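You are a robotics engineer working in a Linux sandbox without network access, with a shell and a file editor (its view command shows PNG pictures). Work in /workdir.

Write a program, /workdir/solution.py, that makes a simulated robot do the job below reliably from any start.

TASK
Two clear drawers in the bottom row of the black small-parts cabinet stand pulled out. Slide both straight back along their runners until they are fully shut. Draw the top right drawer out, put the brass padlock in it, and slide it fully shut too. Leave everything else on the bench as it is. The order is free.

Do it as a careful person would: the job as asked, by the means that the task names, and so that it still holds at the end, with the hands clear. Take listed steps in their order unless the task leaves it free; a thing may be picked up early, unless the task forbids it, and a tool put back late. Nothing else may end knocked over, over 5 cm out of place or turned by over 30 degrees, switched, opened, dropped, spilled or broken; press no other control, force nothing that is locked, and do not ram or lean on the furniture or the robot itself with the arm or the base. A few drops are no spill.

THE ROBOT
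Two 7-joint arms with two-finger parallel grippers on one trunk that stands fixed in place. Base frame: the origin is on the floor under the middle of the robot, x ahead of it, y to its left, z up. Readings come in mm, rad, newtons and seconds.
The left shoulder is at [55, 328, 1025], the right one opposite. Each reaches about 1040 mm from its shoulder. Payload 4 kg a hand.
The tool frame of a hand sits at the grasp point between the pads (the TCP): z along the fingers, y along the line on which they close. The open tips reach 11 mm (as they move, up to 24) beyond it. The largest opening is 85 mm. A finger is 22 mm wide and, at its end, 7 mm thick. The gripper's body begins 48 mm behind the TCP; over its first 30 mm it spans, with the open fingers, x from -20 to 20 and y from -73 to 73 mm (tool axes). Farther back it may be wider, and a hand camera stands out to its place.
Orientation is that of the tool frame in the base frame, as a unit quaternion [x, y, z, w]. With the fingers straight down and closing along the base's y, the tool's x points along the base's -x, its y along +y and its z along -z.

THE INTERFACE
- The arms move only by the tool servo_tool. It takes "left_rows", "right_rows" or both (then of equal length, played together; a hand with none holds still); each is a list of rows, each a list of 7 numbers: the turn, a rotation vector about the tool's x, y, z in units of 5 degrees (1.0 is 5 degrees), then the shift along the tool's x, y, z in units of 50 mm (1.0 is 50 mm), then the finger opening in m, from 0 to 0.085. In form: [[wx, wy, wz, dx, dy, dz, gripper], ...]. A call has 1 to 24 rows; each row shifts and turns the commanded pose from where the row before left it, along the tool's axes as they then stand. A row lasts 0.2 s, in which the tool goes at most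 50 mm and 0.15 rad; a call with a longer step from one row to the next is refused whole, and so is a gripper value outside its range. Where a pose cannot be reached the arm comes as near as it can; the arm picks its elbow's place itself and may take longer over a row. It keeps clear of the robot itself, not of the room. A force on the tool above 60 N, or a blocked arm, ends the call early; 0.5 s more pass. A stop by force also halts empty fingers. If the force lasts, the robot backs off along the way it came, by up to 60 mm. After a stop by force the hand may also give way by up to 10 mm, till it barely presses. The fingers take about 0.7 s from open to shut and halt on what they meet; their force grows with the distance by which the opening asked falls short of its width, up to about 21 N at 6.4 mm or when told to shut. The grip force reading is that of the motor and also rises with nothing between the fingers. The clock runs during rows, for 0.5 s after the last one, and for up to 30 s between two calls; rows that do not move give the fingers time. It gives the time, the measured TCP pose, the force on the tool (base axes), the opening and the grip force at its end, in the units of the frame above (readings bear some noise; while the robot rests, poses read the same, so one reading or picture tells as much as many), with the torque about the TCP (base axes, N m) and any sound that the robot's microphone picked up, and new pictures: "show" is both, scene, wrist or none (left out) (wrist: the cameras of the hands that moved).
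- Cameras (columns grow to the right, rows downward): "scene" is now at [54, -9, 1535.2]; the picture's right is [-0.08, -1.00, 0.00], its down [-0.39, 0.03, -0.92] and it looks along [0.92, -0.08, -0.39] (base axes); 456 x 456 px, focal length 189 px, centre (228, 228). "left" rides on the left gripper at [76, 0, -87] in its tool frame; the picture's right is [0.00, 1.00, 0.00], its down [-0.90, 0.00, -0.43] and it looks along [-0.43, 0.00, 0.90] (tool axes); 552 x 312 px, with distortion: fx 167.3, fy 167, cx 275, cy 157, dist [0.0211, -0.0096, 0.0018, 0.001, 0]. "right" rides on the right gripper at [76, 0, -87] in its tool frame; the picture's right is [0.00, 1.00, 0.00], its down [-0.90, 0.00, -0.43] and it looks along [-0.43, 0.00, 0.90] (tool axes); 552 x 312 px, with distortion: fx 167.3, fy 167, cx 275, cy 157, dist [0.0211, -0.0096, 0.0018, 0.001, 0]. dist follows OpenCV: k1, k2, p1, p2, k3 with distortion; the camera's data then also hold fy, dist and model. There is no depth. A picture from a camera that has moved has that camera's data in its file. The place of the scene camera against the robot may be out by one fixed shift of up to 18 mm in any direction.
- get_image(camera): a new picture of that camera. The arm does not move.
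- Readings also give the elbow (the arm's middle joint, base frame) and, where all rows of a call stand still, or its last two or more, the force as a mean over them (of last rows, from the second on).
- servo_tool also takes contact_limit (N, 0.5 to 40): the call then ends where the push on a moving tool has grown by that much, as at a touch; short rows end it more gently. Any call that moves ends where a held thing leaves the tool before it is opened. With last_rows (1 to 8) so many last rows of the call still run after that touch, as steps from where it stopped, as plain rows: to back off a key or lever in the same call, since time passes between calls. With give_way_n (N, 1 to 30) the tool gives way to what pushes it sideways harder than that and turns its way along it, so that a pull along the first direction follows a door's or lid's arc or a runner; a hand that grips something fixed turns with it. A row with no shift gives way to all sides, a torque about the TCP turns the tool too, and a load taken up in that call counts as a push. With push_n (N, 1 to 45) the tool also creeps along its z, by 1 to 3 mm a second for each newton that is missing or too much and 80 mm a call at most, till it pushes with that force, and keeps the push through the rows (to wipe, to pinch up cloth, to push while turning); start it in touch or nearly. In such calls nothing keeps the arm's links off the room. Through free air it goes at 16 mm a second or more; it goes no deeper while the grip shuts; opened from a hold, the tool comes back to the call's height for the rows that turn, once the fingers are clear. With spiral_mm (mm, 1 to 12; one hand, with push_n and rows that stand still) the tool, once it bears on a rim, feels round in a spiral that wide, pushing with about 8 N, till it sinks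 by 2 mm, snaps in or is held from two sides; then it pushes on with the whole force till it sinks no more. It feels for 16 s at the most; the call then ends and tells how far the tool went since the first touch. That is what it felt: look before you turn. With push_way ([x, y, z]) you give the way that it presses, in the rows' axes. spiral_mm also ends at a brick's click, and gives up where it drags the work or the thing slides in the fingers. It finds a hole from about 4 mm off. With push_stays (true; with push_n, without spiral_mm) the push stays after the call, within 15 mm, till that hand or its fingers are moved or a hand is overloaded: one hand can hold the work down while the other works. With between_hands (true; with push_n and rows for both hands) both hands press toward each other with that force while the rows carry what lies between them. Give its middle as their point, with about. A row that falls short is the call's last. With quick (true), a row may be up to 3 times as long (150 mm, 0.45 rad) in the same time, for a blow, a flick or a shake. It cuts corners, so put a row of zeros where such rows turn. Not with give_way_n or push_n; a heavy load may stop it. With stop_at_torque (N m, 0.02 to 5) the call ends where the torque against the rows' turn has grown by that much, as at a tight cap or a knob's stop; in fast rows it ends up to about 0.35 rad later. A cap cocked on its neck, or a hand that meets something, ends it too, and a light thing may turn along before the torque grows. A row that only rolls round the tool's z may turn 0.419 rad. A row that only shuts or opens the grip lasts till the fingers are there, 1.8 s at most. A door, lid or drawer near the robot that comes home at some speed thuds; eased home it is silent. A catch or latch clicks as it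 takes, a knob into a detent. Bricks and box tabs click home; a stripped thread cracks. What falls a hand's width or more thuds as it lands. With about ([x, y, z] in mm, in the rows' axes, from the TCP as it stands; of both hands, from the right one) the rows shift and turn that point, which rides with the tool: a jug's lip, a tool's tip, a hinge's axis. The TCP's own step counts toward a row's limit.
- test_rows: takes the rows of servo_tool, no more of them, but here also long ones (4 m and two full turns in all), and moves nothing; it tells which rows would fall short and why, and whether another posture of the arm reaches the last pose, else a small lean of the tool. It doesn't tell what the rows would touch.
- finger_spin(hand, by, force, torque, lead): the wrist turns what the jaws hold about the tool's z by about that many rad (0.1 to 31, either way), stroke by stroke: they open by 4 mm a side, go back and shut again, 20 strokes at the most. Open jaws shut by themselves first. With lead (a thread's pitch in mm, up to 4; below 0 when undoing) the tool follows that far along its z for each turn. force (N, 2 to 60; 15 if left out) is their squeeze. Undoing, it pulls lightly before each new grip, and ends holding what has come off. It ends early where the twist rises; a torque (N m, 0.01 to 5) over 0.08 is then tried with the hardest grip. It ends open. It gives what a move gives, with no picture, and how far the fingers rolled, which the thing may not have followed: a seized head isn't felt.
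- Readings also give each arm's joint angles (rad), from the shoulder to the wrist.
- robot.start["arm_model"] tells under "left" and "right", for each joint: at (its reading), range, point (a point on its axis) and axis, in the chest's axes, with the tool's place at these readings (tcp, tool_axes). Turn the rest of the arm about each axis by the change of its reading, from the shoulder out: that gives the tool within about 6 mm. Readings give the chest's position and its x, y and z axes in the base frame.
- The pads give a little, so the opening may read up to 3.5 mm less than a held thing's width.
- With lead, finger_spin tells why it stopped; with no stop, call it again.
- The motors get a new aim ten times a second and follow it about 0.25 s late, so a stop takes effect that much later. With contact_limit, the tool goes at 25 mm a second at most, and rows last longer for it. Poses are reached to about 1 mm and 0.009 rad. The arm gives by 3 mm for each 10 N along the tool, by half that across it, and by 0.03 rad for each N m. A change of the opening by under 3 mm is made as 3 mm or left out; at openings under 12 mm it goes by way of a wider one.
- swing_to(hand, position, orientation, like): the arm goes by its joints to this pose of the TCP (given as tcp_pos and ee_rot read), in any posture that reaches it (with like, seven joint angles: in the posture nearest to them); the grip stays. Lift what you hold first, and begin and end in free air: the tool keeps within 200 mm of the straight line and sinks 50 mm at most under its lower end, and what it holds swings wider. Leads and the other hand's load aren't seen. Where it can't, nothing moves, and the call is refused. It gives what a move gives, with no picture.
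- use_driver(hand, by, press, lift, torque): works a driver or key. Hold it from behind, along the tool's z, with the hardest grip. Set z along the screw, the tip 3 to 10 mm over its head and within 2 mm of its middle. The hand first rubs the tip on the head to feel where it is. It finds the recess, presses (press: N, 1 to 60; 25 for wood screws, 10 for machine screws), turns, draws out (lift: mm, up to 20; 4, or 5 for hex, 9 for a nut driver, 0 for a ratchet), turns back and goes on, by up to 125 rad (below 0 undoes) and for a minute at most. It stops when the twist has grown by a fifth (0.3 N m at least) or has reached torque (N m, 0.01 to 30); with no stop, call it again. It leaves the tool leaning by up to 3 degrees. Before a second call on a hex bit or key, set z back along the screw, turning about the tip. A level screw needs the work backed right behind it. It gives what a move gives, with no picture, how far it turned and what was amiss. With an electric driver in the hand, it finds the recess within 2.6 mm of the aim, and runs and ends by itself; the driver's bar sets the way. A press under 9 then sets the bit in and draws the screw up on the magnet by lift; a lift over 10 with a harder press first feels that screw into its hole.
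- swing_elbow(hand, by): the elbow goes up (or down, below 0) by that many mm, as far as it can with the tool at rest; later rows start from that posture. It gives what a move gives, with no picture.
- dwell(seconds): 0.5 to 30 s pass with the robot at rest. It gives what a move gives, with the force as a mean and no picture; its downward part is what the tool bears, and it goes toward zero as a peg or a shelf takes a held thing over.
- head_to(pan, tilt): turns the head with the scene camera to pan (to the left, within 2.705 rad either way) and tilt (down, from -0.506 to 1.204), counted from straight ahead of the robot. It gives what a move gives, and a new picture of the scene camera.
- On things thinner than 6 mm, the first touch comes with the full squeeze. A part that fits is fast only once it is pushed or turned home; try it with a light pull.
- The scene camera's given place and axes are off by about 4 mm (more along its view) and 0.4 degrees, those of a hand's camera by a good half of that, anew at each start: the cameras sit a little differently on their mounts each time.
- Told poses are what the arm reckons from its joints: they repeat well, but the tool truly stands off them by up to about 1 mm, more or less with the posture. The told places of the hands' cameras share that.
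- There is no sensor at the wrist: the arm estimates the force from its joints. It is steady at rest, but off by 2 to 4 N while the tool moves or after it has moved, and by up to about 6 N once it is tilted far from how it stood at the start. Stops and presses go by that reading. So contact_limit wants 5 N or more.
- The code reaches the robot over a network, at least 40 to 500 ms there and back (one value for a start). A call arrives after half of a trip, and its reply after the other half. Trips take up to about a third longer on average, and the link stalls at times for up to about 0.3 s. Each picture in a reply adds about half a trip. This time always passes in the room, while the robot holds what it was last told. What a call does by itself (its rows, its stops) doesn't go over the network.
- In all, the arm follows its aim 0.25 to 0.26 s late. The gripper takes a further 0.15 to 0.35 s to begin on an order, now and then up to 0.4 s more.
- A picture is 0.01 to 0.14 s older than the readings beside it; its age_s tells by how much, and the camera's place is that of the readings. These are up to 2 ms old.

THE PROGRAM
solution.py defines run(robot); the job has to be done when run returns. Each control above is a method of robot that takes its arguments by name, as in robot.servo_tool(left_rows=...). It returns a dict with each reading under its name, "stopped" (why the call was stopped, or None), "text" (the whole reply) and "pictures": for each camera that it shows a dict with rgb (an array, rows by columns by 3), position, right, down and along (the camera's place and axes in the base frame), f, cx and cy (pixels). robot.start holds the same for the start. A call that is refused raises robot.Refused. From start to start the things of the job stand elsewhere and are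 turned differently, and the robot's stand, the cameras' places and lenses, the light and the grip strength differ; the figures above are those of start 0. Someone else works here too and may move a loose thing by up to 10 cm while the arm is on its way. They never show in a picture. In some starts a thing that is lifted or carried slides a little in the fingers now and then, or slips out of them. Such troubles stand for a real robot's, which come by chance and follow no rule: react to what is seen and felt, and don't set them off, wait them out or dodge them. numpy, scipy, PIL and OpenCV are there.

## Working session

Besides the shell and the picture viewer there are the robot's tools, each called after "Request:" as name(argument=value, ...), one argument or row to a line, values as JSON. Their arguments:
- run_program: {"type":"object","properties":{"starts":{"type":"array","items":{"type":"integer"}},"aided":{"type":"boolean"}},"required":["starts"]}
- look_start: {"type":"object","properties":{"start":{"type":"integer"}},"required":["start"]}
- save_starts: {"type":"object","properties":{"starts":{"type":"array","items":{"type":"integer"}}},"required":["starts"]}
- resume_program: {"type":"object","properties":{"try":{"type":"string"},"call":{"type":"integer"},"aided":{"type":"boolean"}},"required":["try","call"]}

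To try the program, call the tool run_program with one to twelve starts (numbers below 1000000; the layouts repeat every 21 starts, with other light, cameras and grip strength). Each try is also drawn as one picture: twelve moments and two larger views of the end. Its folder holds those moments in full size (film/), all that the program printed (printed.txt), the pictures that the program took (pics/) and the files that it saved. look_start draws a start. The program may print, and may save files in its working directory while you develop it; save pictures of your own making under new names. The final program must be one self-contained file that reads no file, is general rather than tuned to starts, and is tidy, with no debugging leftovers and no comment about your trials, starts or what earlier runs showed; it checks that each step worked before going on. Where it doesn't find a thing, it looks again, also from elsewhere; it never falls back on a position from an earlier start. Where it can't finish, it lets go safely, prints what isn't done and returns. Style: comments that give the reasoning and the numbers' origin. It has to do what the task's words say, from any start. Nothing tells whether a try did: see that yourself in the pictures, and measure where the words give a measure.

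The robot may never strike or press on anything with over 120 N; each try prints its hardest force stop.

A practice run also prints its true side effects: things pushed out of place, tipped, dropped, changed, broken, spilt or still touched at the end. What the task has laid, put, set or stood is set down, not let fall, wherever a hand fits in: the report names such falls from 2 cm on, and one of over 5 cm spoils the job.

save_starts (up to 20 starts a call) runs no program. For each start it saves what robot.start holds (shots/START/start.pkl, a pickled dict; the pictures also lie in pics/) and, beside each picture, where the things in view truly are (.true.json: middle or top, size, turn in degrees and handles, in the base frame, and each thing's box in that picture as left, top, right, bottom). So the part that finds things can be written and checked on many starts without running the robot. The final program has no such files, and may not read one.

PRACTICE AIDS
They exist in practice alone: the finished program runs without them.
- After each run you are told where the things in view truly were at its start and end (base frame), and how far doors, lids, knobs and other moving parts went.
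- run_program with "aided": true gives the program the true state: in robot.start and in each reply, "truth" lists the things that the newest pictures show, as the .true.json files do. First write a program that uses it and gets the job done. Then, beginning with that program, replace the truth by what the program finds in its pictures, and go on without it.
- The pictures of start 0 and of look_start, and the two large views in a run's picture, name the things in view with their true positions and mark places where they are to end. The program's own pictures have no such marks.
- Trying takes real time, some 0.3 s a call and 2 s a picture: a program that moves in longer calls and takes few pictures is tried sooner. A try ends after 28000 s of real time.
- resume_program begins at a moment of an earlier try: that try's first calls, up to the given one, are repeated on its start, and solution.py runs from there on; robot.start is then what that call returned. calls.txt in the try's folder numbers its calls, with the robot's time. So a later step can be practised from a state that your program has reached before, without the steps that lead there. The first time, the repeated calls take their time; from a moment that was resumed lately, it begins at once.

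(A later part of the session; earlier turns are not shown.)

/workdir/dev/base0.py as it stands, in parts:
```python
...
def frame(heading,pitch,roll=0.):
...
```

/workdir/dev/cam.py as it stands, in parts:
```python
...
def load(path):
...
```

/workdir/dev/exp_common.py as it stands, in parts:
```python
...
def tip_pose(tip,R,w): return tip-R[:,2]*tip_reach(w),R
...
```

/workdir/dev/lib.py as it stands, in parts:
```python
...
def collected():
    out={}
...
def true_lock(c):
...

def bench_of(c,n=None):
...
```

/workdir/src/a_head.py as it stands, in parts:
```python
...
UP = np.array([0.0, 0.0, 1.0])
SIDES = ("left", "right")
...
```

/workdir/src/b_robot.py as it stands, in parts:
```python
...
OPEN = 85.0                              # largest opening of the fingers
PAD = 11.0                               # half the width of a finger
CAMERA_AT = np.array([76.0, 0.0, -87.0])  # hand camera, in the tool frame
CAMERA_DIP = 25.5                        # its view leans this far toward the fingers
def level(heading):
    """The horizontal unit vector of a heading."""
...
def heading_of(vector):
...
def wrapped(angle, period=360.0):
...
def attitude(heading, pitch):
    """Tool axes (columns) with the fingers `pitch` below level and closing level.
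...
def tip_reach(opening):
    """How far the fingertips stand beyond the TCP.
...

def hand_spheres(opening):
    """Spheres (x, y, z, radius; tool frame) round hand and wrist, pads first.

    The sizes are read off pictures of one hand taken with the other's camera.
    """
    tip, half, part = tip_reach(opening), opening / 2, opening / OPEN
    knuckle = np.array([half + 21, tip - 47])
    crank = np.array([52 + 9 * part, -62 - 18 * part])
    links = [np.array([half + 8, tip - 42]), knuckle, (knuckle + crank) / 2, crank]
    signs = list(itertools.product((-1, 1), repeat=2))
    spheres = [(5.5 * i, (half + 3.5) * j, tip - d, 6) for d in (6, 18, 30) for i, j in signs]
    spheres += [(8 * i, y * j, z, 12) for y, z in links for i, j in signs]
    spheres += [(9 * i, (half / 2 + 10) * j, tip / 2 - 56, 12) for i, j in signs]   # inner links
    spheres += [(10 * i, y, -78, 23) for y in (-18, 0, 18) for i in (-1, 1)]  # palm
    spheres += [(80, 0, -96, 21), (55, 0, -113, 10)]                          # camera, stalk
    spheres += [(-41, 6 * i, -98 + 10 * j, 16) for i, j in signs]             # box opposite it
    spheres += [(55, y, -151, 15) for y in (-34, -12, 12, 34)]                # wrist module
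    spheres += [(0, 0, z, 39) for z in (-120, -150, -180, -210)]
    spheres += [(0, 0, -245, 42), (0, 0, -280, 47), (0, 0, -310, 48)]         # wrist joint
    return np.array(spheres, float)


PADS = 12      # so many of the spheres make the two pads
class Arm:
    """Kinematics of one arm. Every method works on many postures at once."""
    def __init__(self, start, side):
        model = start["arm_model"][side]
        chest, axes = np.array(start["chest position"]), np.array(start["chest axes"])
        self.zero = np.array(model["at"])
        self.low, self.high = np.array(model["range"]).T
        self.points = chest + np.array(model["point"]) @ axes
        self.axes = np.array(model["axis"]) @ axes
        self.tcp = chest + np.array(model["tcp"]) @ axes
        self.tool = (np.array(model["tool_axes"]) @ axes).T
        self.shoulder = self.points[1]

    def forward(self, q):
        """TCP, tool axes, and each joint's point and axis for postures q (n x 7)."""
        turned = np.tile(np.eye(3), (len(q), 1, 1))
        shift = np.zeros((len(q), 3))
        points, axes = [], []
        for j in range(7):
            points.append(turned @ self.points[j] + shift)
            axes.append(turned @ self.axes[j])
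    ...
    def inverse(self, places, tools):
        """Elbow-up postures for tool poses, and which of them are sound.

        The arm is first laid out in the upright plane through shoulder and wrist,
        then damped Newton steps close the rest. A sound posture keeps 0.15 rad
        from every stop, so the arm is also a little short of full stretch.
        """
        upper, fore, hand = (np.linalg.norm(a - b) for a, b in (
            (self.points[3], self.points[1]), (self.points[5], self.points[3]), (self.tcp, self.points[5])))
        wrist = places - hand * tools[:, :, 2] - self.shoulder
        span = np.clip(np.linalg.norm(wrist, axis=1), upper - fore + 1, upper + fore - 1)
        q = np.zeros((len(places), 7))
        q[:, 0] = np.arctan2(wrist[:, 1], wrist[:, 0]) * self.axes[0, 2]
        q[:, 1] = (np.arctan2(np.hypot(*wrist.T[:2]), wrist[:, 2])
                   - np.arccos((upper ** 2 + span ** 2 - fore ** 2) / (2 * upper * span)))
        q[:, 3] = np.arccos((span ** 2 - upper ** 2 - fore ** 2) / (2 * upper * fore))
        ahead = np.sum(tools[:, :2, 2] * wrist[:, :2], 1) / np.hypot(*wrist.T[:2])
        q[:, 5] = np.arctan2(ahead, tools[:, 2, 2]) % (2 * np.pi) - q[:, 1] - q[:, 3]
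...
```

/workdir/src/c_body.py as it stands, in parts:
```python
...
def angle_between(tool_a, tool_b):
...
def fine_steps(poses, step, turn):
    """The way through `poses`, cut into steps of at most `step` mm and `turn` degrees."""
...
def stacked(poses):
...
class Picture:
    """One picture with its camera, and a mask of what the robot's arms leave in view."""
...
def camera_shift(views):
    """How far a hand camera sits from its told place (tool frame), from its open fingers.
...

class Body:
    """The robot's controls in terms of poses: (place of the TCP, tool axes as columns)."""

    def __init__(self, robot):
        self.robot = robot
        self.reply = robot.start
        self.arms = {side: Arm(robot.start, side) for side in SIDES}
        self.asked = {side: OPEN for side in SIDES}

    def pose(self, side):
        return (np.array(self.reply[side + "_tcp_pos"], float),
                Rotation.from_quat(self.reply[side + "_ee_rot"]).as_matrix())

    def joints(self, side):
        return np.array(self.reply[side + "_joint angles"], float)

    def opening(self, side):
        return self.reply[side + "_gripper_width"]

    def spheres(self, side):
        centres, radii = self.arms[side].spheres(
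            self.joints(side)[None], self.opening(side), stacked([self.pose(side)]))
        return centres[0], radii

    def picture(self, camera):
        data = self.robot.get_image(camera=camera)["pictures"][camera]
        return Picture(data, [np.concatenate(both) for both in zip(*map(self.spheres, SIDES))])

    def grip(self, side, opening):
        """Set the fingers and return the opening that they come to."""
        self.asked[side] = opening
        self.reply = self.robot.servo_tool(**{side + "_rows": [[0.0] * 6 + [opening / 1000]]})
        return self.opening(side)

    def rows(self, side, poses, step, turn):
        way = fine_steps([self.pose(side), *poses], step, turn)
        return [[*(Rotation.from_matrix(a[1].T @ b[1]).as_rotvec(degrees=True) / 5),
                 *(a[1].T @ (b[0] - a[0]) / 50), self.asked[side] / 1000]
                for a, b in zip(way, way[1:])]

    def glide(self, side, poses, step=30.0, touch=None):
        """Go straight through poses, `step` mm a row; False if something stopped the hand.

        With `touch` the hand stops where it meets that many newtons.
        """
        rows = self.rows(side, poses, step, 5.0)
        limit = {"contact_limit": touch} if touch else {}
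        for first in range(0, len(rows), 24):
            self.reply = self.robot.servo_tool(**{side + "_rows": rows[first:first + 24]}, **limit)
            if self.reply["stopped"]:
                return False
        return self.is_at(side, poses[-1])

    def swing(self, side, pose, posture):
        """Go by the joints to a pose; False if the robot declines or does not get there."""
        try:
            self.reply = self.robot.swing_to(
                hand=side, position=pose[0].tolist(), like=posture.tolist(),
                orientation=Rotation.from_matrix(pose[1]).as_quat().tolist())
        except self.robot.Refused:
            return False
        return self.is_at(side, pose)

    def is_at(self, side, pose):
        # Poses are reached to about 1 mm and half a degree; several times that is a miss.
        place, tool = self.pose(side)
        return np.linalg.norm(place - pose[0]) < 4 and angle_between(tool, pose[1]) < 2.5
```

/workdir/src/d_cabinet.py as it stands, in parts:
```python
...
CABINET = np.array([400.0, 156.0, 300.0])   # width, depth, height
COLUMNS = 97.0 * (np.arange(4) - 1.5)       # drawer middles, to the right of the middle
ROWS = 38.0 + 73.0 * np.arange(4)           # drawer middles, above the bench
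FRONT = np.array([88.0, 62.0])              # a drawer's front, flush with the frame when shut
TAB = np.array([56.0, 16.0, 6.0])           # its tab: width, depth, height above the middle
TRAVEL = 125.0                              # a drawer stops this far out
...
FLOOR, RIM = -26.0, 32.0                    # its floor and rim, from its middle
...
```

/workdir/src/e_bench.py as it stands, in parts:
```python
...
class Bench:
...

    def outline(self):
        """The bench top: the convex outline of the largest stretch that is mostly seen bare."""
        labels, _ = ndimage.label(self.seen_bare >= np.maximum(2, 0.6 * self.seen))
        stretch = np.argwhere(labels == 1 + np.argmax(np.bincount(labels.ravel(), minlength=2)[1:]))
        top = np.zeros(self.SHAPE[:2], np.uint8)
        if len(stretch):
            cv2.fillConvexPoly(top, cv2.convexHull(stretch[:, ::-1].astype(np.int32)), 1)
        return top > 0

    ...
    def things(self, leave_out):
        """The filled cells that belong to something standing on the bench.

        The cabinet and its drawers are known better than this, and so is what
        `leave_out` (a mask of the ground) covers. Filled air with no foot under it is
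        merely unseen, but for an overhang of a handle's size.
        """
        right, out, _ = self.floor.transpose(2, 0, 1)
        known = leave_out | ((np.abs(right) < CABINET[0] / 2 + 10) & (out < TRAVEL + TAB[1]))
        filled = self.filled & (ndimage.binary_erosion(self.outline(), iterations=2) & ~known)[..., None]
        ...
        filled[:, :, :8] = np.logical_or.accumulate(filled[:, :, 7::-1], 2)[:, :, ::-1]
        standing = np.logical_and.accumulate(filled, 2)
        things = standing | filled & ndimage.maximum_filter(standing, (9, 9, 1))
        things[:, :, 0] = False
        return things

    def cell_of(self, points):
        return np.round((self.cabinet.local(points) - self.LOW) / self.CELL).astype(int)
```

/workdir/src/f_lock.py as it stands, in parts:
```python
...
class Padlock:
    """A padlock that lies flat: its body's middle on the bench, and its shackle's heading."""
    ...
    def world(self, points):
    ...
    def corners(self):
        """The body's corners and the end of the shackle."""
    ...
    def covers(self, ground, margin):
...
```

View /workdir/view/m.png

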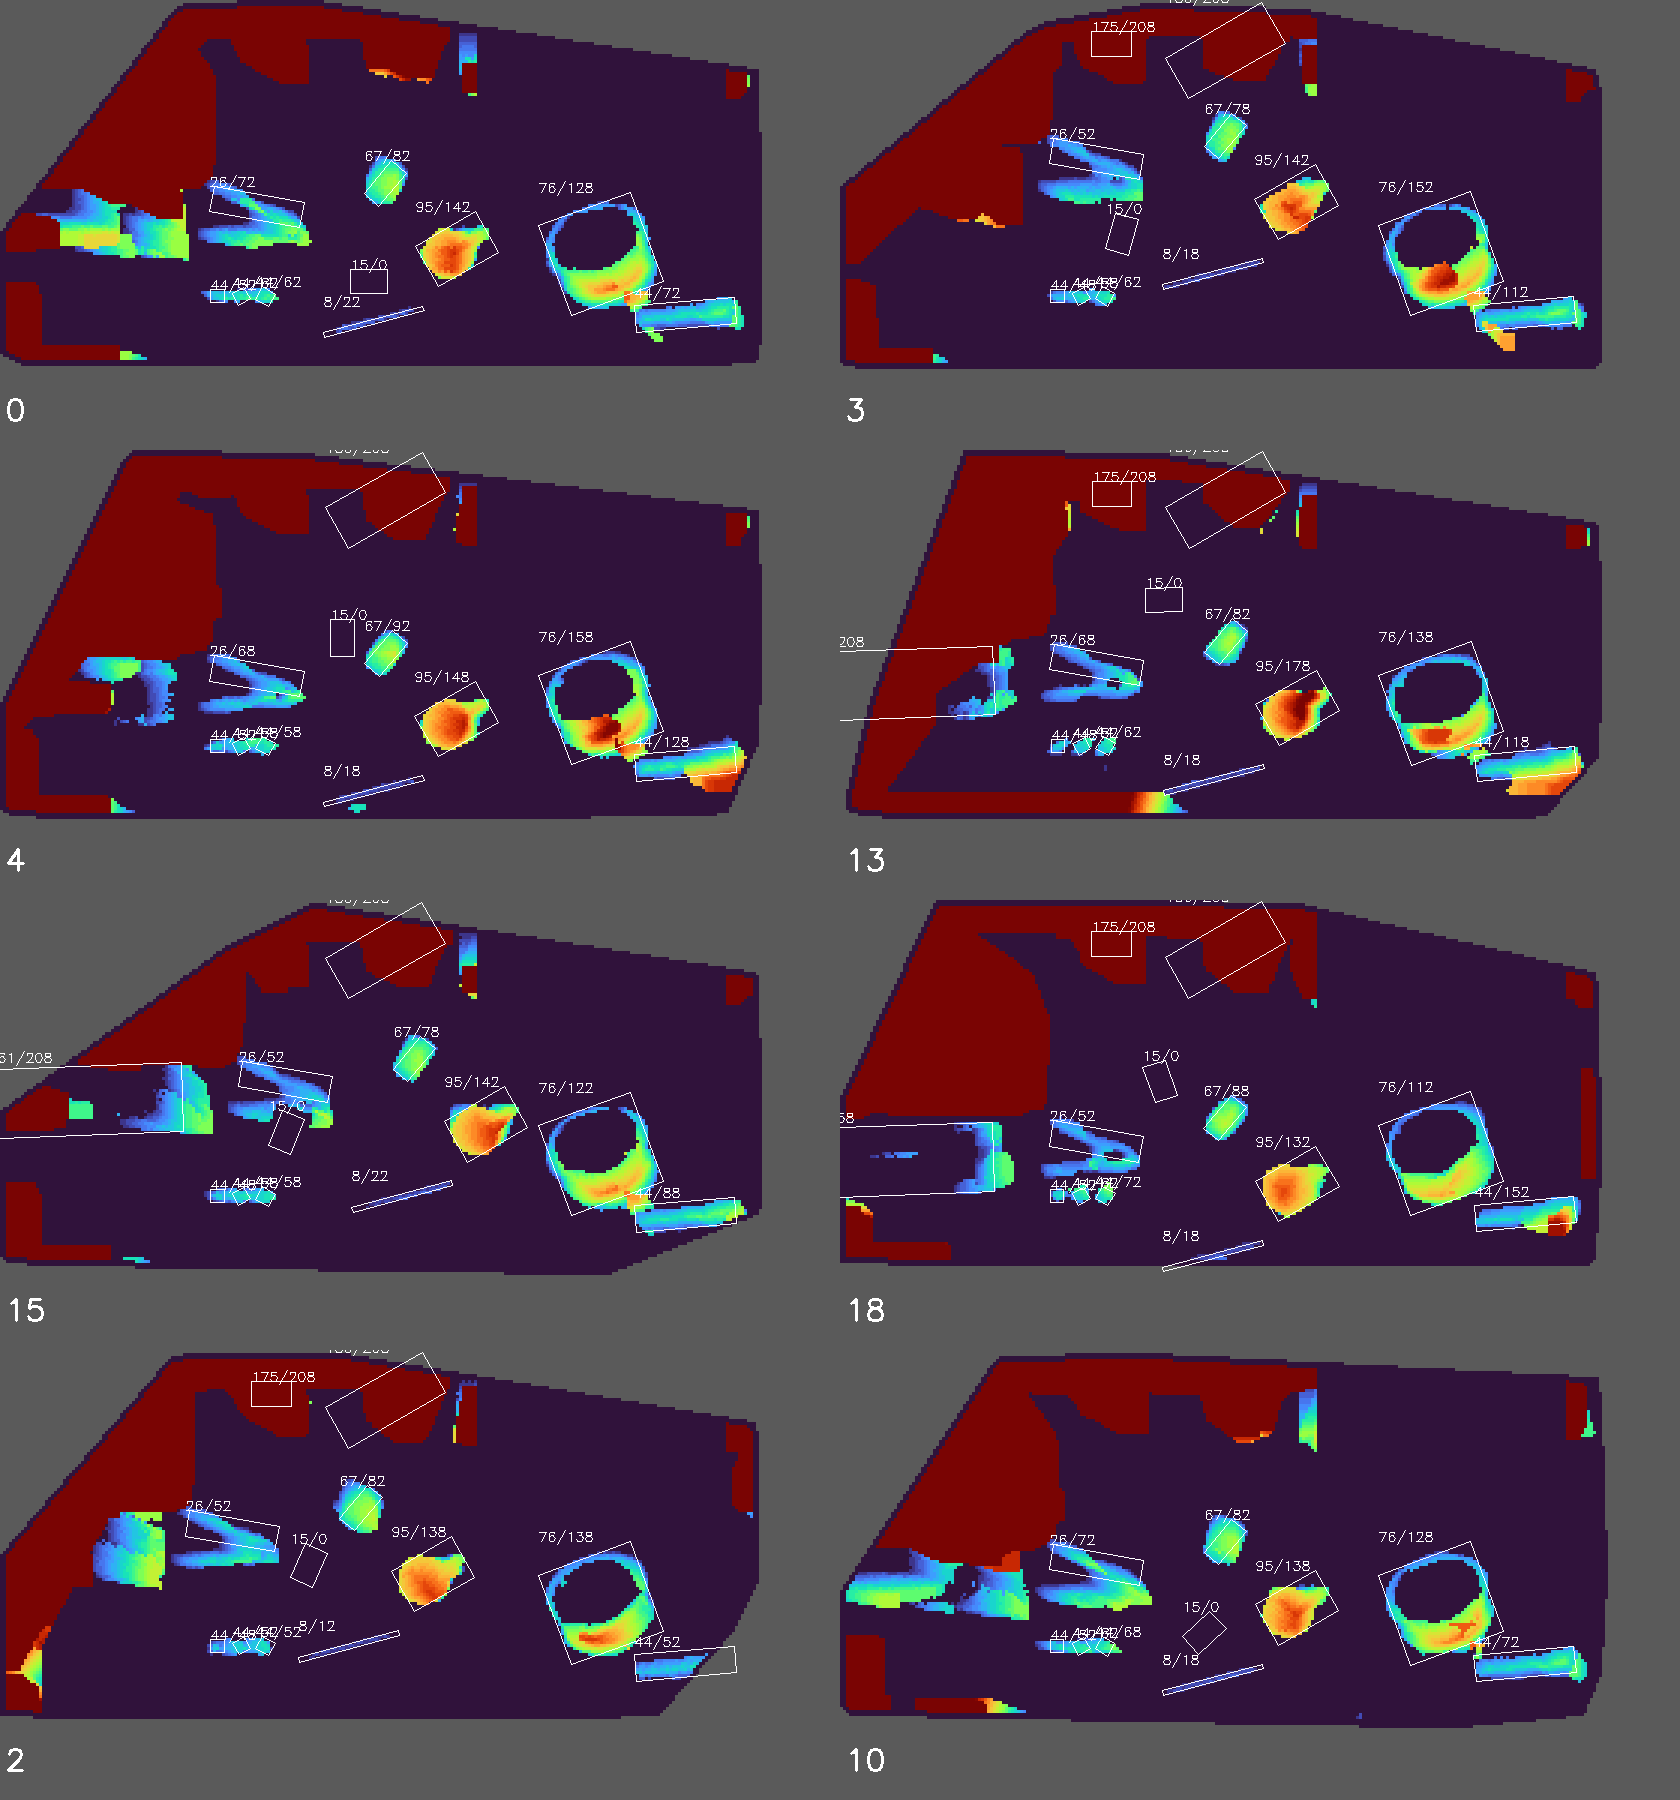

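```bash
cd /workdir; python - <<'E'
s=open('src/e_bench.py').read()
s=s.replace('''        standing = np.logical_and.accumulate(filled, 2)
''','''        standing = np.logical_and.accumulate(filled, 2) & ~self.bare()[..., None]
''')
s=s.replace('''    def outline(self):''','''    def bare(self):
        """The ground that most pictures show as wood; in the others something hides it."""
        return self.seen_bare > 0.5 * self.seen

    def outline(self):''')
s=s.replace("ndimage.label(self.seen_bare >= np.maximum(2, 0.6 * self.seen))","ndimage.label(self.bare() & (self.seen_bare >= 2))")
a=s.index('    def cell_of')
s=s[:a].rstrip()+'\n'
open('src/e_bench.py','w').write(s)

s=open('src/c_body.py').read()
a=s.index('class Body:')
s=s[:a]+'''class Body:
    """The robot's controls in terms of poses: (place of the TCP, tool axes as columns)."""

    def __init__(self, robot):
        self.robot = robot
        self.reply = robot.start
        self.arms = {side: Arm(robot.start, side) for side in SIDES}
        self.asked = {side: OPEN for side in SIDES}
        self.camera_shift = {side: np.zeros(3) for side in SIDES}

    def pose(self, side):
        return (np.array(self.reply[side + "_tcp_pos"], float),
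                Rotation.from_quat(self.reply[side + "_ee_rot"]).as_matrix())

    def joints(self, side):
        return np.array(self.reply[side + "_joint angles"], float)

    def opening(self, side):
        return self.reply[side + "_gripper_width"]

    def tip(self, side):
        """The point between the fingertips."""
        place, tool = self.pose(side)
        return place + tool[:, 2] * tip_reach(self.opening(side))

    def spheres(self, side):
        centres, radii = self.arms[side].spheres(
            self.joints(side)[None], self.opening(side), stacked([self.pose(side)]))
        return centres[0], radii

    def picture(self, camera):
        data = self.robot.get_image(camera=camera)["pictures"][camera]
        shift = self.pose(camera)[1] @ self.camera_shift[camera] if camera in SIDES else 0.0
        return Picture(data, [np.concatenate(both) for both in zip(*map(self.spheres, SIDES))], shift)

    def grip(self, side, opening):
        """Set the fingers and return the opening that they come to."""
        if opening != self.asked[side]:
            self.asked[side] = opening
            self.reply = self.robot.servo_tool(**{side + "_rows": [[0.0] * 6 + [opening / 1000]]})
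        return self.opening(side)

    def rows(self, side, poses, step):
        way = fine_steps([self.pose(side), *poses], step, min(5.0, step / 4))
        return [[*(Rotation.from_matrix(a[1].T @ b[1]).as_rotvec(degrees=True) / 5),
                 *(a[1].T @ (b[0] - a[0]) / 50), self.asked[side] / 1000]
                for a, b in zip(way, way[1:])]

    def glide(self, side, poses, step=25.0, touch=None):
        """Go straight through poses, `step` mm a row; False if the hand does not get there.

        With `touch` the hand stops where it meets that many newtons.
        """
        rows = self.rows(side, poses, step)
        limit = {"contact_limit": touch} if touch else {}
        for first in range(0, len(rows), 24):
            self.reply = self.robot.servo_tool(**{side + "_rows": rows[first:first + 24]}, **limit)
            if self.reply["stopped"]:
                return False
        return self.is_at(side, poses[-1])

    def shift(self, side, by, step=25.0, touch=None):
        place, tool = self.pose(side)
        return self.glide(side, [(place + by, tool)], step, touch)

    def swing(self, side, pose, posture):
        """Go by the joints to a pose; False if the robot declines or does not get there."""
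        try:
            self.reply = self.robot.swing_to(
                hand=side, position=pose[0].tolist(), like=posture.tolist(),
                orientation=Rotation.from_matrix(pose[1]).as_quat().tolist())
        except self.robot.Refused:
            return False
        return self.is_at(side, pose)

    def is_at(self, side, pose):
        # Poses are reached to about 1 mm and half a degree; several times that is a miss.
        place, tool = self.pose(side)
        return np.linalg.norm(place - pose[0]) < 5 and angle_between(tool, pose[1]) < 2.5
'''
open('src/c_body.py','w').write(s)

s=open('src/b_robot.py').read()
s=s.replace('''def hand_spheres(opening):''','''def tip_pose(tip, tool, opening):
    """The pose that brings the point between the fingertips to `tip`."""
    return tip - tool[:, 2] * tip_reach(opening), tool


def view_pose(target, distance, heading, dip):
    """The pose that shows a target 12 degrees above the picture's middle, clear of the fingers."""
    tool = attitude(heading, dip + 12 - CAMERA_DIP)
    return target - distance * attitude(heading, dip)[:, 2] - tool @ CAMERA_AT, tool


def hand_spheres(opening):''')
s=s.replace('''        self.shoulder = self.points[1]
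''','''        self.shoulder = self.points[1]
        self.upper, self.fore, self.hand = (np.linalg.norm(a - b) for a, b in (
            (self.points[3], self.points[1]), (self.points[5], self.points[3]), (self.tcp, self.points[5])))

    def within_reach(self, places, tools):
        """A quick test: the wrist is short of full stretch, and not over the shoulder's axis."""
        wrist = places - self.hand * tools[:, :, 2] - self.shoulder
        return (np.linalg.norm(wrist, axis=1) < self.upper + self.fore - 8) & (np.hypot(*wrist.T[:2]) > 100)
''')
s=s.replace('''        upper, fore, hand = (np.linalg.norm(a - b) for a, b in (
            (self.points[3], self.points[1]), (self.points[5], self.points[3]), (self.tcp, self.points[5])))
        wrist = places - hand * tools''','''        upper, fore = self.upper, self.fore
        wrist = places - self.hand * tools''')
open('src/b_robot.py','w').write(s)
E
cat > src/g_room.py <<'E'


# --------------------------------------------------------- room for the arms

FREE = 35.0      # room that a swing by the joints wants, as its path is only known roughly
AMPLE = 20.0     # more room than this makes a straight move no safer


class Room:
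    """How much room an arm has from the cabinet, the bench, its clutter and the other arm."""

    def __init__(self, body, bench, drawers, lock):
        self.body, self.bench, self.cabinet = body, bench, bench.cabinet
        self.drawers = drawers            # (column, row): how far it stands out
        leave_out = lock.covers(bench.ground, 12) if lock else False     # 12: its shadow in a slanted view
        self.things = bench.things(leave_out)
        self.distance = ndimage.distance_transform_edt(~self.things) * bench.CELL

    def boxes(self, but_for):
        """Opposite corners, in the cabinet's frame, of everything firm."""
        half, depth, height = CABINET * (0.5, 1, 1)
        boxes = [((-half, -depth, 0), (half, 0, height)),
                 ((-half, -depth, 0), (half, -50, height + 45)),          # what may lie on top
                 ((-5e3, -5e3, -5e3), (5e3, -depth, 5e3))]                # the wall
        boxes += [((COLUMNS[0] - TAB[0] / 2, 0, row + TAB[2] - 2), (COLUMNS[3] + TAB[0] / 2, TAB[1], row + TAB[2] + 2))
                  for row in ROWS]
        boxes += [((COLUMNS[column] - FRONT[0] / 2, 0, ROWS[row] - RIM),
                   (COLUMNS[column] + FRONT[0] / 2, out + TAB[1], ROWS[row] + RIM))
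                  for (column, row), out in self.drawers.items() if (column, row) != but_for]
        return np.array(boxes, float)

    def of_postures(self, side, postures, opening, pose=None, touching=False, but_for=None, load=None):
        """The room in each posture, and minus infinity where something firm is in the way.

        With `touching` the pads may meet firm things. `load` holds points in the tool frame.
        """
        centres, radii = self.body.arms[side].spheres(postures, opening, pose)
        if load is not None:
            centres = np.concatenate([pose[0][:, None] + load @ pose[1].transpose(0, 2, 1), centres], 1)
            radii = np.r_[np.full(len(load), 3.0), radii]
        local = self.cabinet.local(centres)
        firm = local[..., 2].copy()                                        # the bench top
        for low, high in self.boxes(but_for):
            firm = np.minimum(firm, np.linalg.norm(local - np.clip(local, low, high), axis=2))
        other = SIDES[side == "left"]
        for centre, radius in [*zip(*(part[-20::2] for part in self.body.spheres(other))),
                               (self.body.pose(other)[0], 110.0)]:
            firm = np.minimum(firm, np.linalg.norm(centres - centre, axis=2) - radius - 20)
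        firm = np.minimum(firm, np.hypot(centres[..., 0], centres[..., 1]) - 150)      # the trunk
        skipped = (PADS + (0 if load is None else len(load))) * touching
        firm = (firm - radii)[:, skipped:].min(1)
        cells = (local - self.bench.LOW) / self.bench.CELL
        inside = np.clip(np.round(cells), 0, np.array(self.bench.SHAPE) - 1).astype(int)
        loose = np.hypot(self.distance[tuple(np.moveaxis(inside, 2, 0))],
                         np.linalg.norm(cells - inside, axis=2) * self.bench.CELL) - radii
        # Firm things are known to 3 mm and the clutter only roughly, hence the 10 mm in their favour.
        return np.where(firm < 3, -np.inf, np.minimum(loose.min(1), firm + 10))

    def of_ways(self, side, ways, opening, **options):
        """The least room along each way (poses joined by straight moves); minus infinity if out of reach."""
        arm = self.body.arms[side]
        rooms = np.full(len(ways), -np.inf)
        hopeful = [i for i, way in enumerate(ways) if arm.within_reach(*stacked(way)).all()]
        if hopeful:
            fine = [fine_steps(ways[i], 30.0, 15.0) for i in hopeful]
            pose = stacked([step for way in fine for step in way])
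            postures, sound = arm.inverse(*pose)
            room = np.where(sound & arm.within_reach(*pose),
                            self.of_postures(side, postures, opening, pose, **options), -np.inf)
            rooms[hopeful] = np.minimum.reduceat(room, np.cumsum([0] + [len(way) for way in fine[:-1]]))
        return rooms

    def stand_off(self, side, pose, opening, **options):
        """The nearest pose in free air with a good straight way to this one, or None."""
        place, tool = pose
        back = level(heading_of(tool[:, 1]) - 90)
        out = self.cabinet.axes[1]
        # A flatter hand reaches higher, so some of the poses also raise the fingers.
        flatter = tool @ Rotation.from_rotvec([0, 25, 0], degrees=True).as_matrix()
        ends = [(place + distance * way / np.linalg.norm(way), end_tool)
                for distance in (0, 50, 100, 150, 210) for end_tool in (tool, flatter)
                for way in (UP, UP + 0.5 * back, UP + 0.5 * out, -tool[:, 2], out)]
        rooms = np.minimum(self.of_ways(side, [[pose, end] for end in ends], opening, touching=True, **options), AMPLE)
        rooms[self.of_ways(side, [[end] for end in ends], opening) < FREE + 3] = -np.inf
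        best = np.argmax(rooms - 0.05 * np.arange(len(ends)))
        return ends[best] if np.isfinite(rooms[best]) else None
E
cat > src/h_plans.py <<'E'


# ---------------------------------------------------------------------- plans

TOP_RIGHT = (3, 3)


def best_first(scored, least=-12.0):
    """Plans from (room, cost, plan), the best first.

    The map makes things some 15 mm bigger than they are, so slightly less than no
    room is still a last resort.
    """
    ranked = sorted((entry for entry in scored if entry[0] > least), key=lambda e: e[1] - min(e[0], AMPLE))
    return [plan for _, _, plan in ranked]


def plan_pushes(room, drawer):
    """Ways (side, start, end, away) to push a drawer home by its tab with shut fingertips.

    A steep hand clears the clutter in front; a flat or slanted one reaches farther.
    Past 45 degrees the camera would come to the face before the fingers.
    """
    cabinet, (column, row) = room.cabinet, drawer
    ways, costs = [], []
    for slant, last, aside in itertools.product(range(-45, 46, 15), (15, 25, 35, 42), (-14, 0, 14)):
        for first in {last, 42}:
            ways.append([tip_pose(cabinet.world(COLUMNS[column] + aside, TAB[1] + out, ROWS[row] + TAB[2] + up),
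                                  attitude(cabinet.heading + slant, pitch), 0)
                         for out, up, pitch in ((room.drawers[drawer] + 25, 1, first), (0, 1, last), (40, 8, last))])
            costs.append(0.15 * abs(slant) + 0.1 * abs(aside) + 0.1 * (first - last) + 0.05 * abs(last - 25))
    deeper = [[*way[:2], (way[1][0] - cabinet.axes[1] * 4, way[1][1]), way[2]] for way in ways]
    return best_first([entry for side in SIDES for entry in zip(
        room.of_ways(side, deeper, 0, touching=True, but_for=drawer), costs, [(side, *way) for way in ways])])


def plan_pulls(room, drawer):
    """Ways (side, before, at the tab, drawn out, away) to draw a drawer out, holding its tab's two ends."""
    cabinet, (column, row) = room.cabinet, drawer
    pitches = (10, 20, 0, 30)
    ways = []
    for pitch in pitches:
        # A pitched pad leads with its upper corner: that goes near the tab's height, 5 mm from the face.
        lean = np.sin(np.radians(pitch))
        ways.append([tip_pose(cabinet.world(COLUMNS[column], 5 + PAD * lean + out, ROWS[row] + TAB[2] - 8 * lean),
                              attitude(cabinet.heading, pitch), TAB[0]) for out in (45, 0, TRAVEL + 10, TRAVEL + 50)])
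    return best_first([entry for side in SIDES for entry in zip(
        room.of_ways(side, ways, OPEN, touching=True, but_for=drawer), range(len(ways)), [(side, *way) for way in ways])])


# Where two pads find opposite holds on a flat padlock: the hand's heading from the
# shackle's, the width, the middle between the holds, and a cost for being less sure.
HOLDS = [(0, 40, (0, 0), 0), (180, 40, (0, 0), 0),                           # the body's sides
         (90, 62, (13, 0), 3), (-90, 62, (13, 0), 3),                        # its base and the shackle
         (42, 54, (0, 0), 6), (-42, 54, (0, 0), 6),                          # two corners
         (67, 65, (12.5, 7), 8), (-113, 65, (12.5, 7), 8),                   # a corner and the shackle
         (-67, 65, (12.5, -7), 8), (113, 65, (12.5, -7), 8)]
PICK_PITCHES = (25, 30, 37, 45, 55, 65, 75, 85, 95)      # under 25 the wrist would meet the bench


class Grasp:
    """A way to hold the padlock, wherever it lies; `ahead` moves the pads along the hand's heading."""

    def __init__(self, hold, pitch, ahead=0.0, askew=0.0):
        turn, self.width, self.middle, cost = hold
        self.turn, self.pitch, self.ahead = turn + askew, pitch, ahead
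        self.opening = min(self.width + 24, OPEN)
        self.cost = cost + 0.4 * abs(askew)
        lock = Padlock(np.zeros(3), 0.0)
        place, tool = self.pose(lock)
        self.load = (lock.corners() - place) @ tool      # the padlock's corners in the tool frame

    def pose(self, lock):
        """The pads' lowest corners end 2 mm over the bench. Slanted pads bear behind their tips."""
        heading, slant = lock.heading + self.turn, np.cos(np.radians(self.pitch))
        tip = lock.world((*self.middle, 2 + PAD * abs(slant))) + level(heading) * (self.ahead + 12 * slant)
        return tip_pose(tip, attitude(heading, self.pitch), self.width)

    def above(self, lock, height):
        """Up from the grasp and a little back, from where the hand's camera sees the padlock."""
        place, tool = self.pose(lock)
        return place + (UP - 0.35 * level(lock.heading + self.turn)) * height, tool

    def way(self, lock):
        return [self.above(lock, 90), self.pose(lock)]

    def hang(self, pitch):
        """How far the held padlock hangs below the fingertips when the hand has this pitch."""
        tool = attitude(0, pitch)
        fingers = tool[2, 2] * tip_reach(self.width) - PAD * abs(tool[2, 0])
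        return fingers - (self.load @ tool[2]).min()


def finger_gap(pitch):
    """How far over a drawer's floor the fingertips stay when their links rest on its rims (by touch)."""
    return RIM - FLOOR - 45 * np.sin(np.radians(pitch))


def plan_releases(room, side):
    """For each pitch that this hand can have in the top right drawer: the poses over it and in it."""
    cabinet, (column, row) = room.cabinet, TOP_RIGHT
    releases = {}
    for pitch in (40, 45, 50, 55, 60, 65):
        # Halfway out, the padlock clears both the face and the drawer's front, however it is held.
        # Over the rim there is room for a padlock that has slid and hangs straight down.
        low = ROWS[row] + FLOOR + finger_gap(pitch) + PAD * np.cos(np.radians(pitch))
        ways = [[tip_pose(cabinet.world(COLUMNS[column], TRAVEL / 2, up), attitude(cabinet.heading, tilt), LOCK[1])
                 for up, tilt in ((ROWS[row] + RIM + 60, pitch - less), (low, pitch), (low - 8, pitch))]
                for less in (0, 6, 12, 18)]
        sound = room.of_ways(side, ways, LOCK[1], touching=True, but_for=TOP_RIGHT) > 0
        if sound.any():
            releases[pitch] = ways[np.argmax(sound)]
    return releases


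def stowing_grasps(releases):
    """Grasps that fit the drawer, each with its release and how far the padlock then has to drop.

    Only the hold across the body leaves the fingers room to open in there. They cannot
    reach the floor, so the hand changes its pitch on the way: one end of the padlock
    then hangs down and is set on the floor. The pads go toward the other end.
    """
    found = []
    for hold, pitch in itertools.product(HOLDS[:2], PICK_PITCHES):
        options = []
        for release_pitch, release in releases.items():
            grasp = Grasp(hold, pitch, 6.0 * np.sign(pitch - release_pitch) + (3 if hold[0] == 0 else -3))
            drop = finger_gap(release_pitch) - grasp.hang(release_pitch)
            if abs(pitch - release_pitch) <= 50:      # steeper, the padlock might stay upright
                options.append((grasp, release, max(drop, 0.0)))
        found += sorted(options, key=lambda option: option[2])[:1]
    return found


def plan_stowing(room, lock, grasps, most_drop):
    """Plans (side, grasp, release) that take the padlock from where it lies into the drawer."""
    scored = []
    for side in SIDES:
        fit = [entry for entry in grasps[side] if entry[2] <= most_drop]
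        rooms = room.of_ways(side, [grasp.way(lock) for grasp, _, _ in fit], LOCK[1] + 24, touching=True)
        scored += [(space, drop, (side, grasp, release)) for space, (grasp, release, drop) in zip(rooms, fit)]
    return scored


def plan_fetching(room, lock):
    """Plans (side, grasp) that pick the padlock up in any way."""
    scored = []
    for side, hold in itertools.product(SIDES, HOLDS):
        grasps = [Grasp(hold, pitch, askew=askew) for pitch in PICK_PITCHES[:-2] for askew in (0, -10, 10)]
        rooms = room.of_ways(side, [grasp.way(lock) for grasp in grasps], grasps[0].opening, touching=True)
        scored += [(space, grasp.cost + 0.04 * abs(grasp.pitch - 55), (side, grasp)) for space, grasp in zip(rooms, grasps)]
    return scored


def plan_rests(room, lock, side, grasp, grasps):
    """Places where a fetched padlock can lie so that a hand can stow it well, the best first."""
    bench = room.bench
    open_ground = ndimage.distance_transform_edt(bench.bare() & ~room.things.any(2)) * bench.CELL
    inland = ndimage.distance_transform_edt(bench.outline()) * bench.CELL
    # The padlock reaches 45 mm from its body's middle; from the edge it keeps a hand's width.
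    spots = bench.ground[::7, ::7][((open_ground > 45) & (inland > 80))[::7, ::7]]
    rests = [Padlock(spot, heading) for spot in spots for heading in range(0, 360, 20)]
    setting = room.of_ways(side, [[grasp.pose(rest)] for rest in rests], grasp.opening, touching=True)
    rests = [(space, rest) for space, rest in zip(np.minimum(setting, AMPLE), rests) if space > 0]
    worth = np.full(len(rests), -np.inf)
    for taker in SIDES:
        for taking, _, drop in sorted(grasps[taker], key=lambda entry: entry[2])[:5]:
            # The padlock may settle a little off, so the taker needs some reach to spare.
            reach = room.body.arms[taker].within_reach(*stacked([taking.above(rest, 130) for _, rest in rests]))
            hopeful = np.flatnonzero(reach & (worth < AMPLE - drop))
            rooms = room.of_ways(taker, [[taking.pose(rests[i][1])] for i in hopeful], taking.opening, touching=True)
            worth[hopeful] = np.maximum(worth[hopeful], np.where(rooms > 0, np.minimum(rooms, AMPLE) - drop, -np.inf))
    worth += [space - 0.02 * np.linalg.norm(rest.place - lock.place) - 0.03 * abs(wrapped(rest.heading - lock.heading))
              for space, rest in rests]
    return [rests[i][1] for i in np.argsort(-worth)[:12] if np.isfinite(worth[i])]


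def plan_carry(room, side, grasp, ways):
    """The first of these ways that is about as roomy as any, or None."""
    rooms = np.minimum(room.of_ways(side, ways, grasp.width, touching=True, load=grasp.load), AMPLE)
    best = np.argmax(rooms >= rooms.max() - 3)
    return ways[best] if rooms[best] > -12 else None


def ways_to_rest(grasp, lock, rest):
    """Low ways first: a padlock that slips out then has little to fall."""
    return [[grasp.above(lock, 25), grasp.above(lock, height), grasp.above(rest, height), grasp.above(rest, 25)]
            for height in (40, 70, 100, 130, 170, 210)]


def ways_to_drawer(cabinet, grasp, lock, over):
    """Low over the bench to a place beside or before the open drawer, up, and over it."""
    ways = []
    for height, aside in itertools.product((50, 90, 130, 170), ((-135, 20), (-135, 90), (-200, 60), (0, 150))):
        high = (over[0] + cabinet.axes[:2].T @ aside, over[1])
        low = (high[0] - UP * (cabinet.local(high[0])[2] - height - 30), over[1])
        lifted = [grasp.above(lock, 25), grasp.above(lock, min(height, 90))]
        ways.append([*lifted, (lifted[1][0] + UP * max(height - 90, 0), attitude(
            lock.heading + grasp.turn, min(grasp.pitch, 70))), low, high, over])
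    return ways
E
cat > dev/t12.py <<'E'
exec(open('dev/lib.py').read())
C=collected()
class FakeRobot:
    def __init__(s,n): s.start=pickle.load(open(f'shots/{n}/start.pkl','rb'))
def fake_body(n):
    b=Body(FakeRobot(n)); b.reply=dict(b.reply)
    for side,k in (('left',1),('right',-1)):
        pose=(np.array([430,300*k,1370.]),attitude(0,30)); q,_=b.arms[side].inverse(*stacked([pose]))
        b.reply[side+'_tcp_pos']=pose[0]; b.reply[side+'_ee_rot']=Rotation.from_matrix(pose[1]).as_quat(); b.reply[side+'_joint angles']=q[0]
    return b
def hp(R,K): return f"h{wrapped(heading_of(R[:,1])+90-K.heading):.0f} p{np.degrees(np.arctan2(-R[2,2],R[2,0])):.0f}"
if __name__=='__main__':
  for s in map(int,sys.argv[1:]):
    c=C[s]; B=bench_of(c); K=B.cabinet; b=fake_body(s); L=true_lock(c)
    t=time.time(); room=Room(b,B,{(0,0):100,(1,0):100},L); print('== start',s,'room t',round(time.time()-t,1))
    for d in ((1,0),(0,0),(3,3)):
        if d==(3,3):
            P=plan_pulls(room,d); print(' pull',len(P),P and (P[0][0],hp(P[0][1][1],K))); room.drawers[d]=125
        t=time.time(); P=plan_pushes(room,d)
        if P:
            p=P[0]; print(' push',d,len(P),p[0],hp(p[1][1],K),hp(p[2][1],K),room.of_ways(p[0],[p[1:]],0,touching=True,but_for=d),[room.stand_off(p[0],p[k],0,but_for=d) is not None for k in (1,3)],round(time.time()-t,1))
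        else: print(' NO PUSH',d)
        if d!=(3,3): del room.drawers[d]
    t=time.time(); rel={k:plan_releases(room,k) for k in SIDES}; G={k:stowing_grasps(rel[k]) for k in SIDES}
    print(' releases',{k:list(v) for k,v in rel.items()},round(time.time()-t,1))
    if s==int(sys.argv[1]): print([(g.turn,g.pitch,g.ahead,round(d)) for g,_,d in G['right']])
    sc=plan_stowing(room,L,G,30); print(' direct',[(p[0],p[1].turn,p[1].pitch,round(r),round(d)) for r,d,p in sc if r>-12])
    t=time.time(); sc=plan_fetching(room,L); F=best_first(sc); R={id(p):r for r,_,p in sc}
    print(' fetch',len(F),[(p[0],p[1].turn,p[1].pitch,round(R[id(p)])) for p in F[:4]],round(time.time()-t,1))
    if F:
        t=time.time(); side,g=F[0]; rests=plan_rests(room,L,side,g,G); print(' rests',len(rests),round(time.time()-t,1))
        for r in rests[:1]:
            w=plan_carry(room,side,g,ways_to_rest(g,L,r)); sc=plan_stowing(room,r,G,30); D=best_first(sc)
            print('   ',K.local(r.place),r.heading,w and round(w[1][0][2]-g.pose(L)[0][2]),[(p[0],p[1].turn,p[1].pitch,round(r_),round(d)) for r_,d,p in sc if p is D[0]])
            w=plan_carry(room,D[0][0],D[0][1],ways_to_drawer(K,D[0][1],r,D[0][2][0])); print('   ',w and (K.local(w[3][0]),room.of_ways(D[0][0],[w],40,touching=True,load=D[0][1].load)))
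E
(python dev/t12.py 0 2 3 4 5 7 > /tmp/a.txt 2>&1 &  python dev/t12.py 10 12 13 15 18 19 > /tmp/b.txt 2>&1; wait); cat /tmp/a.txt /tmp/b.txt
```

```text
== start 0 room t 0.6
 push (1, 0) 84 left h0 p42 h0 p42 [19.4] [True, True] 1.0
 push (0, 0) 105 left h15 p42 h15 p42 [23.7] [True, True] 1.0
 pull 7 ('left', 'h0 p10')
 push (3, 3) 150 left h0 p25 h0 p25 [40.2] [True, True] 1.1
 releases {'left': [40, 45], 'right': [40, 45, 50, 55, 60, 65]} 0.4
[(0.0, 25, np.float64(-3.0), 0), (0.0, 30, np.float64(-3.0), 0), (0.0, 37, np.float64(-3.0), 1), (0.0, 45, np.float64(-3.0), 7), (0.0, 55, np.float64(-3.0), 11), (0.0, 65, np.float64(9.0), 15), (0.0, 75, np.float64(9.0), 12), (0.0, 85, np.float64(9.0), 9), (0.0, 95, np.float64(9.0), 6), (180.0, 25, np.float64(-9.0), 2), (180.0, 30, np.float64(-9.0), 3), (180.0, 37, np.float64(-9.0), 4), (180.0, 45, np.float64(-9.0), 6), (180.0, 55, np.float64(-9.0), 10), (180.0, 65, np.float64(-3.0), 15), (180.0, 75, np.float64(3.0), 11), (180.0, 85, np.float64(3.0), 7), (180.0, 95, np.float64(3.0), 1)]
 direct [('left', 180.0, 45, -10, 24)]
 fetch 42 [('left', 90, 55, 24), ('left', 90, 45, 18), ('left', 170, 55, 17), ('left', 100, 55, 31)] 0.4
 rests 12 0.6
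    [-125.  370.    0.] 220 40 [('left', 180.0, 95, 40, 2)]
    (array([ 10.5, 101.5, 160. ]), array([18.8]))
== start 2 room t 0.5
 push (1, 0) 53 right h0 p42 h0 p42 [19.] [True, True] 0.9
 push (0, 0) 90 right h0 p25 h0 p25 [20.2] [True, True] 0.6
 pull 2 ('right', 'h0 p20')
 push (3, 3) 145 right h0 p25 h0 p25 [40.2] [True, True] 0.8
 releases {'left': [], 'right': [40, 45, 50, 55, 60, 65]} 0.2
 direct []
 fetch 31 [('left', 42, 37, 26), ('right', 67, 37, 26), ('right', 67, 30, 23), ('left', 42, 30, 18)] 0.2
 rests 12 0.3
    [-300.  370.    0.] 300 40 [('right', 0.0, 30, 25, 0)]
    (array([ 10.5, 162.1, 120. ]), array([31.9]))
== start 3 room t 0.4
 push (1, 0) 60 left h0 p42 h0 p42 [16.2] [True, True] 1.6
 push (0, 0) 111 left h15 p42 h15 p42 [23.7] [True, True] 1.1
 pull 6 ('left', 'h0 p10')
 push (3, 3) 160 right h0 p25 h0 p25 [40.2] [True, True] 1.5
 releases {'left': [], 'right': [40, 45, 50, 55, 60, 65]} 0.2
 direct []
 fetch 36 [('left', 80, 37, 19), ('left', 80, 30, 19), ('left', 90, 25, 13), ('left', 80, 45, 14)] 0.2
 rests 12 0.5
    [-265.  370.    0.] 0 100 [('right', 0.0, 37, 19, 1)]
    (array([145.5, 222.1, 120. ]), array([-10.1]))
== start 4 room t 0.5
 push (1, 0) 57 left h-15 p42 h-15 p42 [20.2] [True, True] 1.8
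 push (0, 0) 106 left h0 p35 h0 p35 [24.2] [True, True] 1.5
 pull 7 ('left', 'h0 p10')
 push (3, 3) 182 left h0 p25 h0 p25 [40.2] [True, True] 1.8
 releases {'left': [40, 45, 50, 55, 60], 'right': [40, 45, 50, 55, 60, 65]} 0.5
 direct [('left', 0.0, 25, -10, 0), ('left', 0.0, 30, -11, 3), ('left', 0.0, 37, -10, 7)]
 fetch 15 [('left', 0, 30, -10), ('left', 0, 25, -10), ('left', 0, 37, -11), ('left', 10, 45, -9)] 0.4
 rests 12 0.9
    [-405.  265.    0.] 300 40 [('left', 0.0, 30, 23, 3)]
    (array([ 10.5,  99.3, 160. ]), array([13.9]))
== start 5 room t 0.6
 push (1, 0) 51 right h0 p42 h0 p42 [19.4] [True, True] 1.5
 push (0, 0) 120 right h0 p35 h0 p35 [23.4] [True, True] 1.5
 pull 4 ('right', 'h0 p10')
 push (3, 3) 105 right h0 p25 h0 p25 [40.2] [True, True] 1.1
 releases {'left': [], 'right': [40, 45, 50]} 0.1
 direct [('right', 180.0, 45, 18, 19), ('right', 180.0, 55, 11, 20), ('right', 180.0, 65, 8, 16), ('right', 180.0, 75, 9, 11)]
 fetch 108 [('left', 90, 55, 30), ('left', 90, 45, 31), ('left', 90, 65, 27), ('left', 90, 37, 26)] 0.9
 rests 12 0.8
    [-160.  370.    0.] 280 40 [('right', 180.0, 95, 20, 1)]
    (array([-54.5, 138.8, 120. ]), array([17.2]))
== start 7 room t 0.5
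 push (1, 0) 64 left h0 p42 h0 p42 [16.1] [True, True] 1.1
 push (0, 0) 118 left h0 p25 h0 p25 [24.5] [True, True] 0.9
 pull 5 ('right', 'h0 p10')
 push (3, 3) 112 right h0 p25 h0 p25 [40.2] [True, True] 1.0
 releases {'left': [], 'right': [40, 45]} 0.1
 direct []
 fetch 125 [('left', 180, 55, 27), ('left', 180, 65, 23), ('left', 180, 75, 20), ('left', 90, 55, 42)] 0.6
 rests 12 0.5
    [-160.  370.    0.] 200 100 [('right', 180.0, 65, 32, 16)]
    (array([ 10.5, 169.8, 160. ]), array([17.2]))
== start 10 room t 0.3
 push (1, 0) 55 right h15 p42 h15 p42 [18.9] [True, True] 0.8
 push (0, 0) 43 left h15 p42 h15 p25 [23.5] [True, True] 0.7
 pull 6 ('left', 'h0 p10')
 push (3, 3) 128 left h0 p25 h0 p25 [40.2] [True, True] 0.8
 releases {'left': [], 'right': [40, 45, 50, 55, 60]} 0.1
[(0.0, 25, np.float64(-3.0), 0), (0.0, 30, np.float64(-3.0), 3), (0.0, 37, np.float64(-3.0), 7), (0.0, 45, np.float64(-3.0), 12), (0.0, 55, np.float64(-3.0), 15), (0.0, 65, np.float64(9.0), 15), (0.0, 75, np.float64(9.0), 12), (0.0, 85, np.float64(9.0), 10), (0.0, 95, np.float64(9.0), 7), (180.0, 25, np.float64(-9.0), 5), (180.0, 30, np.float64(-9.0), 6), (180.0, 37, np.float64(-9.0), 8), (180.0, 45, np.float64(-9.0), 10), (180.0, 55, np.float64(-9.0), 14), (180.0, 65, np.float64(3.0), 16), (180.0, 75, np.float64(3.0), 11), (180.0, 85, np.float64(3.0), 7), (180.0, 95, np.float64(3.0), 1)]
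 direct []
 fetch 48 [('left', 80, 45, 20), ('left', 67, 45, 25), ('left', 80, 55, 17), ('left', 90, 55, 13)] 0.2
 rests 12 0.4
    [-230.  370.    0.] 220 70 [('right', 180.0, 30, 19, 6)]
    (array([145.5, 227.7, 200. ]), array([27.7]))
== start 12 room t 0.2
 push (1, 0) 29 left h-15 p42 h-15 p42 [20.2] [True, True] 1.0
 push (0, 0) 67 left h0 p35 h0 p35 [33.1] [True, True] 0.9
 pull 1 ('left', 'h0 p30')
 push (3, 3) 139 left h0 p25 h0 p25 [40.2] [True, True] 1.0
 releases {'left': [40, 45, 50, 55, 60, 65], 'right': []} 0.2
 direct [('left', 180.0, 25, -6, 2), ('left', 180.0, 30, 0, 3), ('left', 180.0, 37, 8, 4), ('left', 180.0, 45, 14, 6), ('left', 180.0, 55, 22, 10), ('left', 180.0, 65, 30, 15), ('left', 180.0, 75, 23, 11)]
 fetch 58 [('left', 180, 55, 25), ('left', 180, 65, 28), ('left', 180, 75, 27), ('left', 190, 55, 21)] 0.3
 rests 12 1.2
    [-475.  230.    0.] 200 40 [('left', 180.0, 95, 40, 1)]
    (array([145.5, 227.1, 200. ]), array([5.2]))
== start 13 room t 0.3
 push (1, 0) 29 left h-15 p42 h-15 p42 [20.2] [True, True] 1.1
 push (0, 0) 48 left h0 p42 h0 p42 [18.9] [True, True] 0.9
 pull 1 ('left', 'h0 p30')
 push (3, 3) 139 left h0 p25 h0 p25 [40.2] [True, True] 1.1
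 releases {'left': [40, 45, 50, 55, 60, 65], 'right': []} 0.2
 direct [('left', 180.0, 25, -1, 2), ('left', 180.0, 30, -1, 3), ('left', 180.0, 37, 5, 4), ('left', 180.0, 45, 17, 6), ('left', 180.0, 55, 30, 10), ('left', 180.0, 65, 44, 15), ('left', 180.0, 75, 46, 11)]
 fetch 69 [('left', 180, 55, 35), ('left', 180, 45, 23), ('left', 180, 65, 44), ('left', 180, 75, 46)] 0.4
 rests 12 1.3
    [-440.  265.    0.] 280 70 [('left', 180.0, 95, 31, 1)]
    (array([ 10.5,  97.1, 200. ]), array([27.6]))
== start 15 room t 0.3
 push (1, 0) 86 left h0 p42 h0 p42 [19.4] [True, True] 1.3
 push (0, 0) 68 right h45 p35 h45 p35 [14.] [True, True] 0.8
 pull 6 ('left', 'h0 p10')
 push (3, 3) 152 left h0 p25 h0 p25 [40.2] [True, True] 1.2
 releases {'left': [40, 45], 'right': [40, 45, 50, 55, 60, 65]} 0.3
 direct []
 fetch 15 [('left', 52, 37, -2), ('left', 42, 30, -7), ('left', 57, 25, 0), ('left', 57, 30, -2)] 0.2
 rests 12 1.0
    [-195.  370.    0.] 340 40 [('right', 0.0, 30, 22, 0)]
    (array([145.5, 224.2, 120. ]), array([-4.4]))
== start 18 room t 0.4
 push (1, 0) 54 right h0 p42 h0 p42 [19.4] [True, True] 2.0
 push (0, 0) 149 left h0 p25 h0 p25 [24.5] [True, True] 1.7
 pull 4 ('right', 'h0 p10')
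 push (3, 3) 111 right h0 p25 h0 p25 [40.2] [True, True] 1.1
 releases {'left': [], 'right': [40, 45, 50]} 0.2
 direct [('right', 0.0, 30, -9, 14), ('right', 0.0, 37, -7, 18)]
 fetch 83 [('left', 0, 65, 23), ('left', 0, 75, 32), ('left', -90, 55, 28), ('left', -10, 65, 22)] 0.7
 rests 12 0.7
    [-90. 370.   0.] 340 170 [('right', 180.0, 95, 13, 1)]
    (array([10.5, 98.8, 80. ]), array([-9.3]))
== start 19 room t 0.5
 push (1, 0) 78 left h0 p42 h0 p42 [17.4] [True, True] 1.1
 push (0, 0) 93 left h0 p35 h0 p35 [22.] [True, True] 0.8
 pull 8 ('left', 'h0 p10')
 push (3, 3) 174 left h0 p25 h0 p25 [40.2] [True, True] 1.1
 releases {'left': [40, 45, 50], 'right': [40, 45, 50, 55, 60, 65]} 0.2
 direct []
 fetch 17 [('left', 113, 25, 3), ('left', 113, 37, 2), ('left', 100, 25, 0), ('left', 113, 45, 1)] 0.2
 rests 12 0.5
    [-125.  370.    0.] 220 170 [('left', 180.0, 95, 18, 1)]
    (array([-54.5, 138.8, 160. ]), array([29.4]))
```

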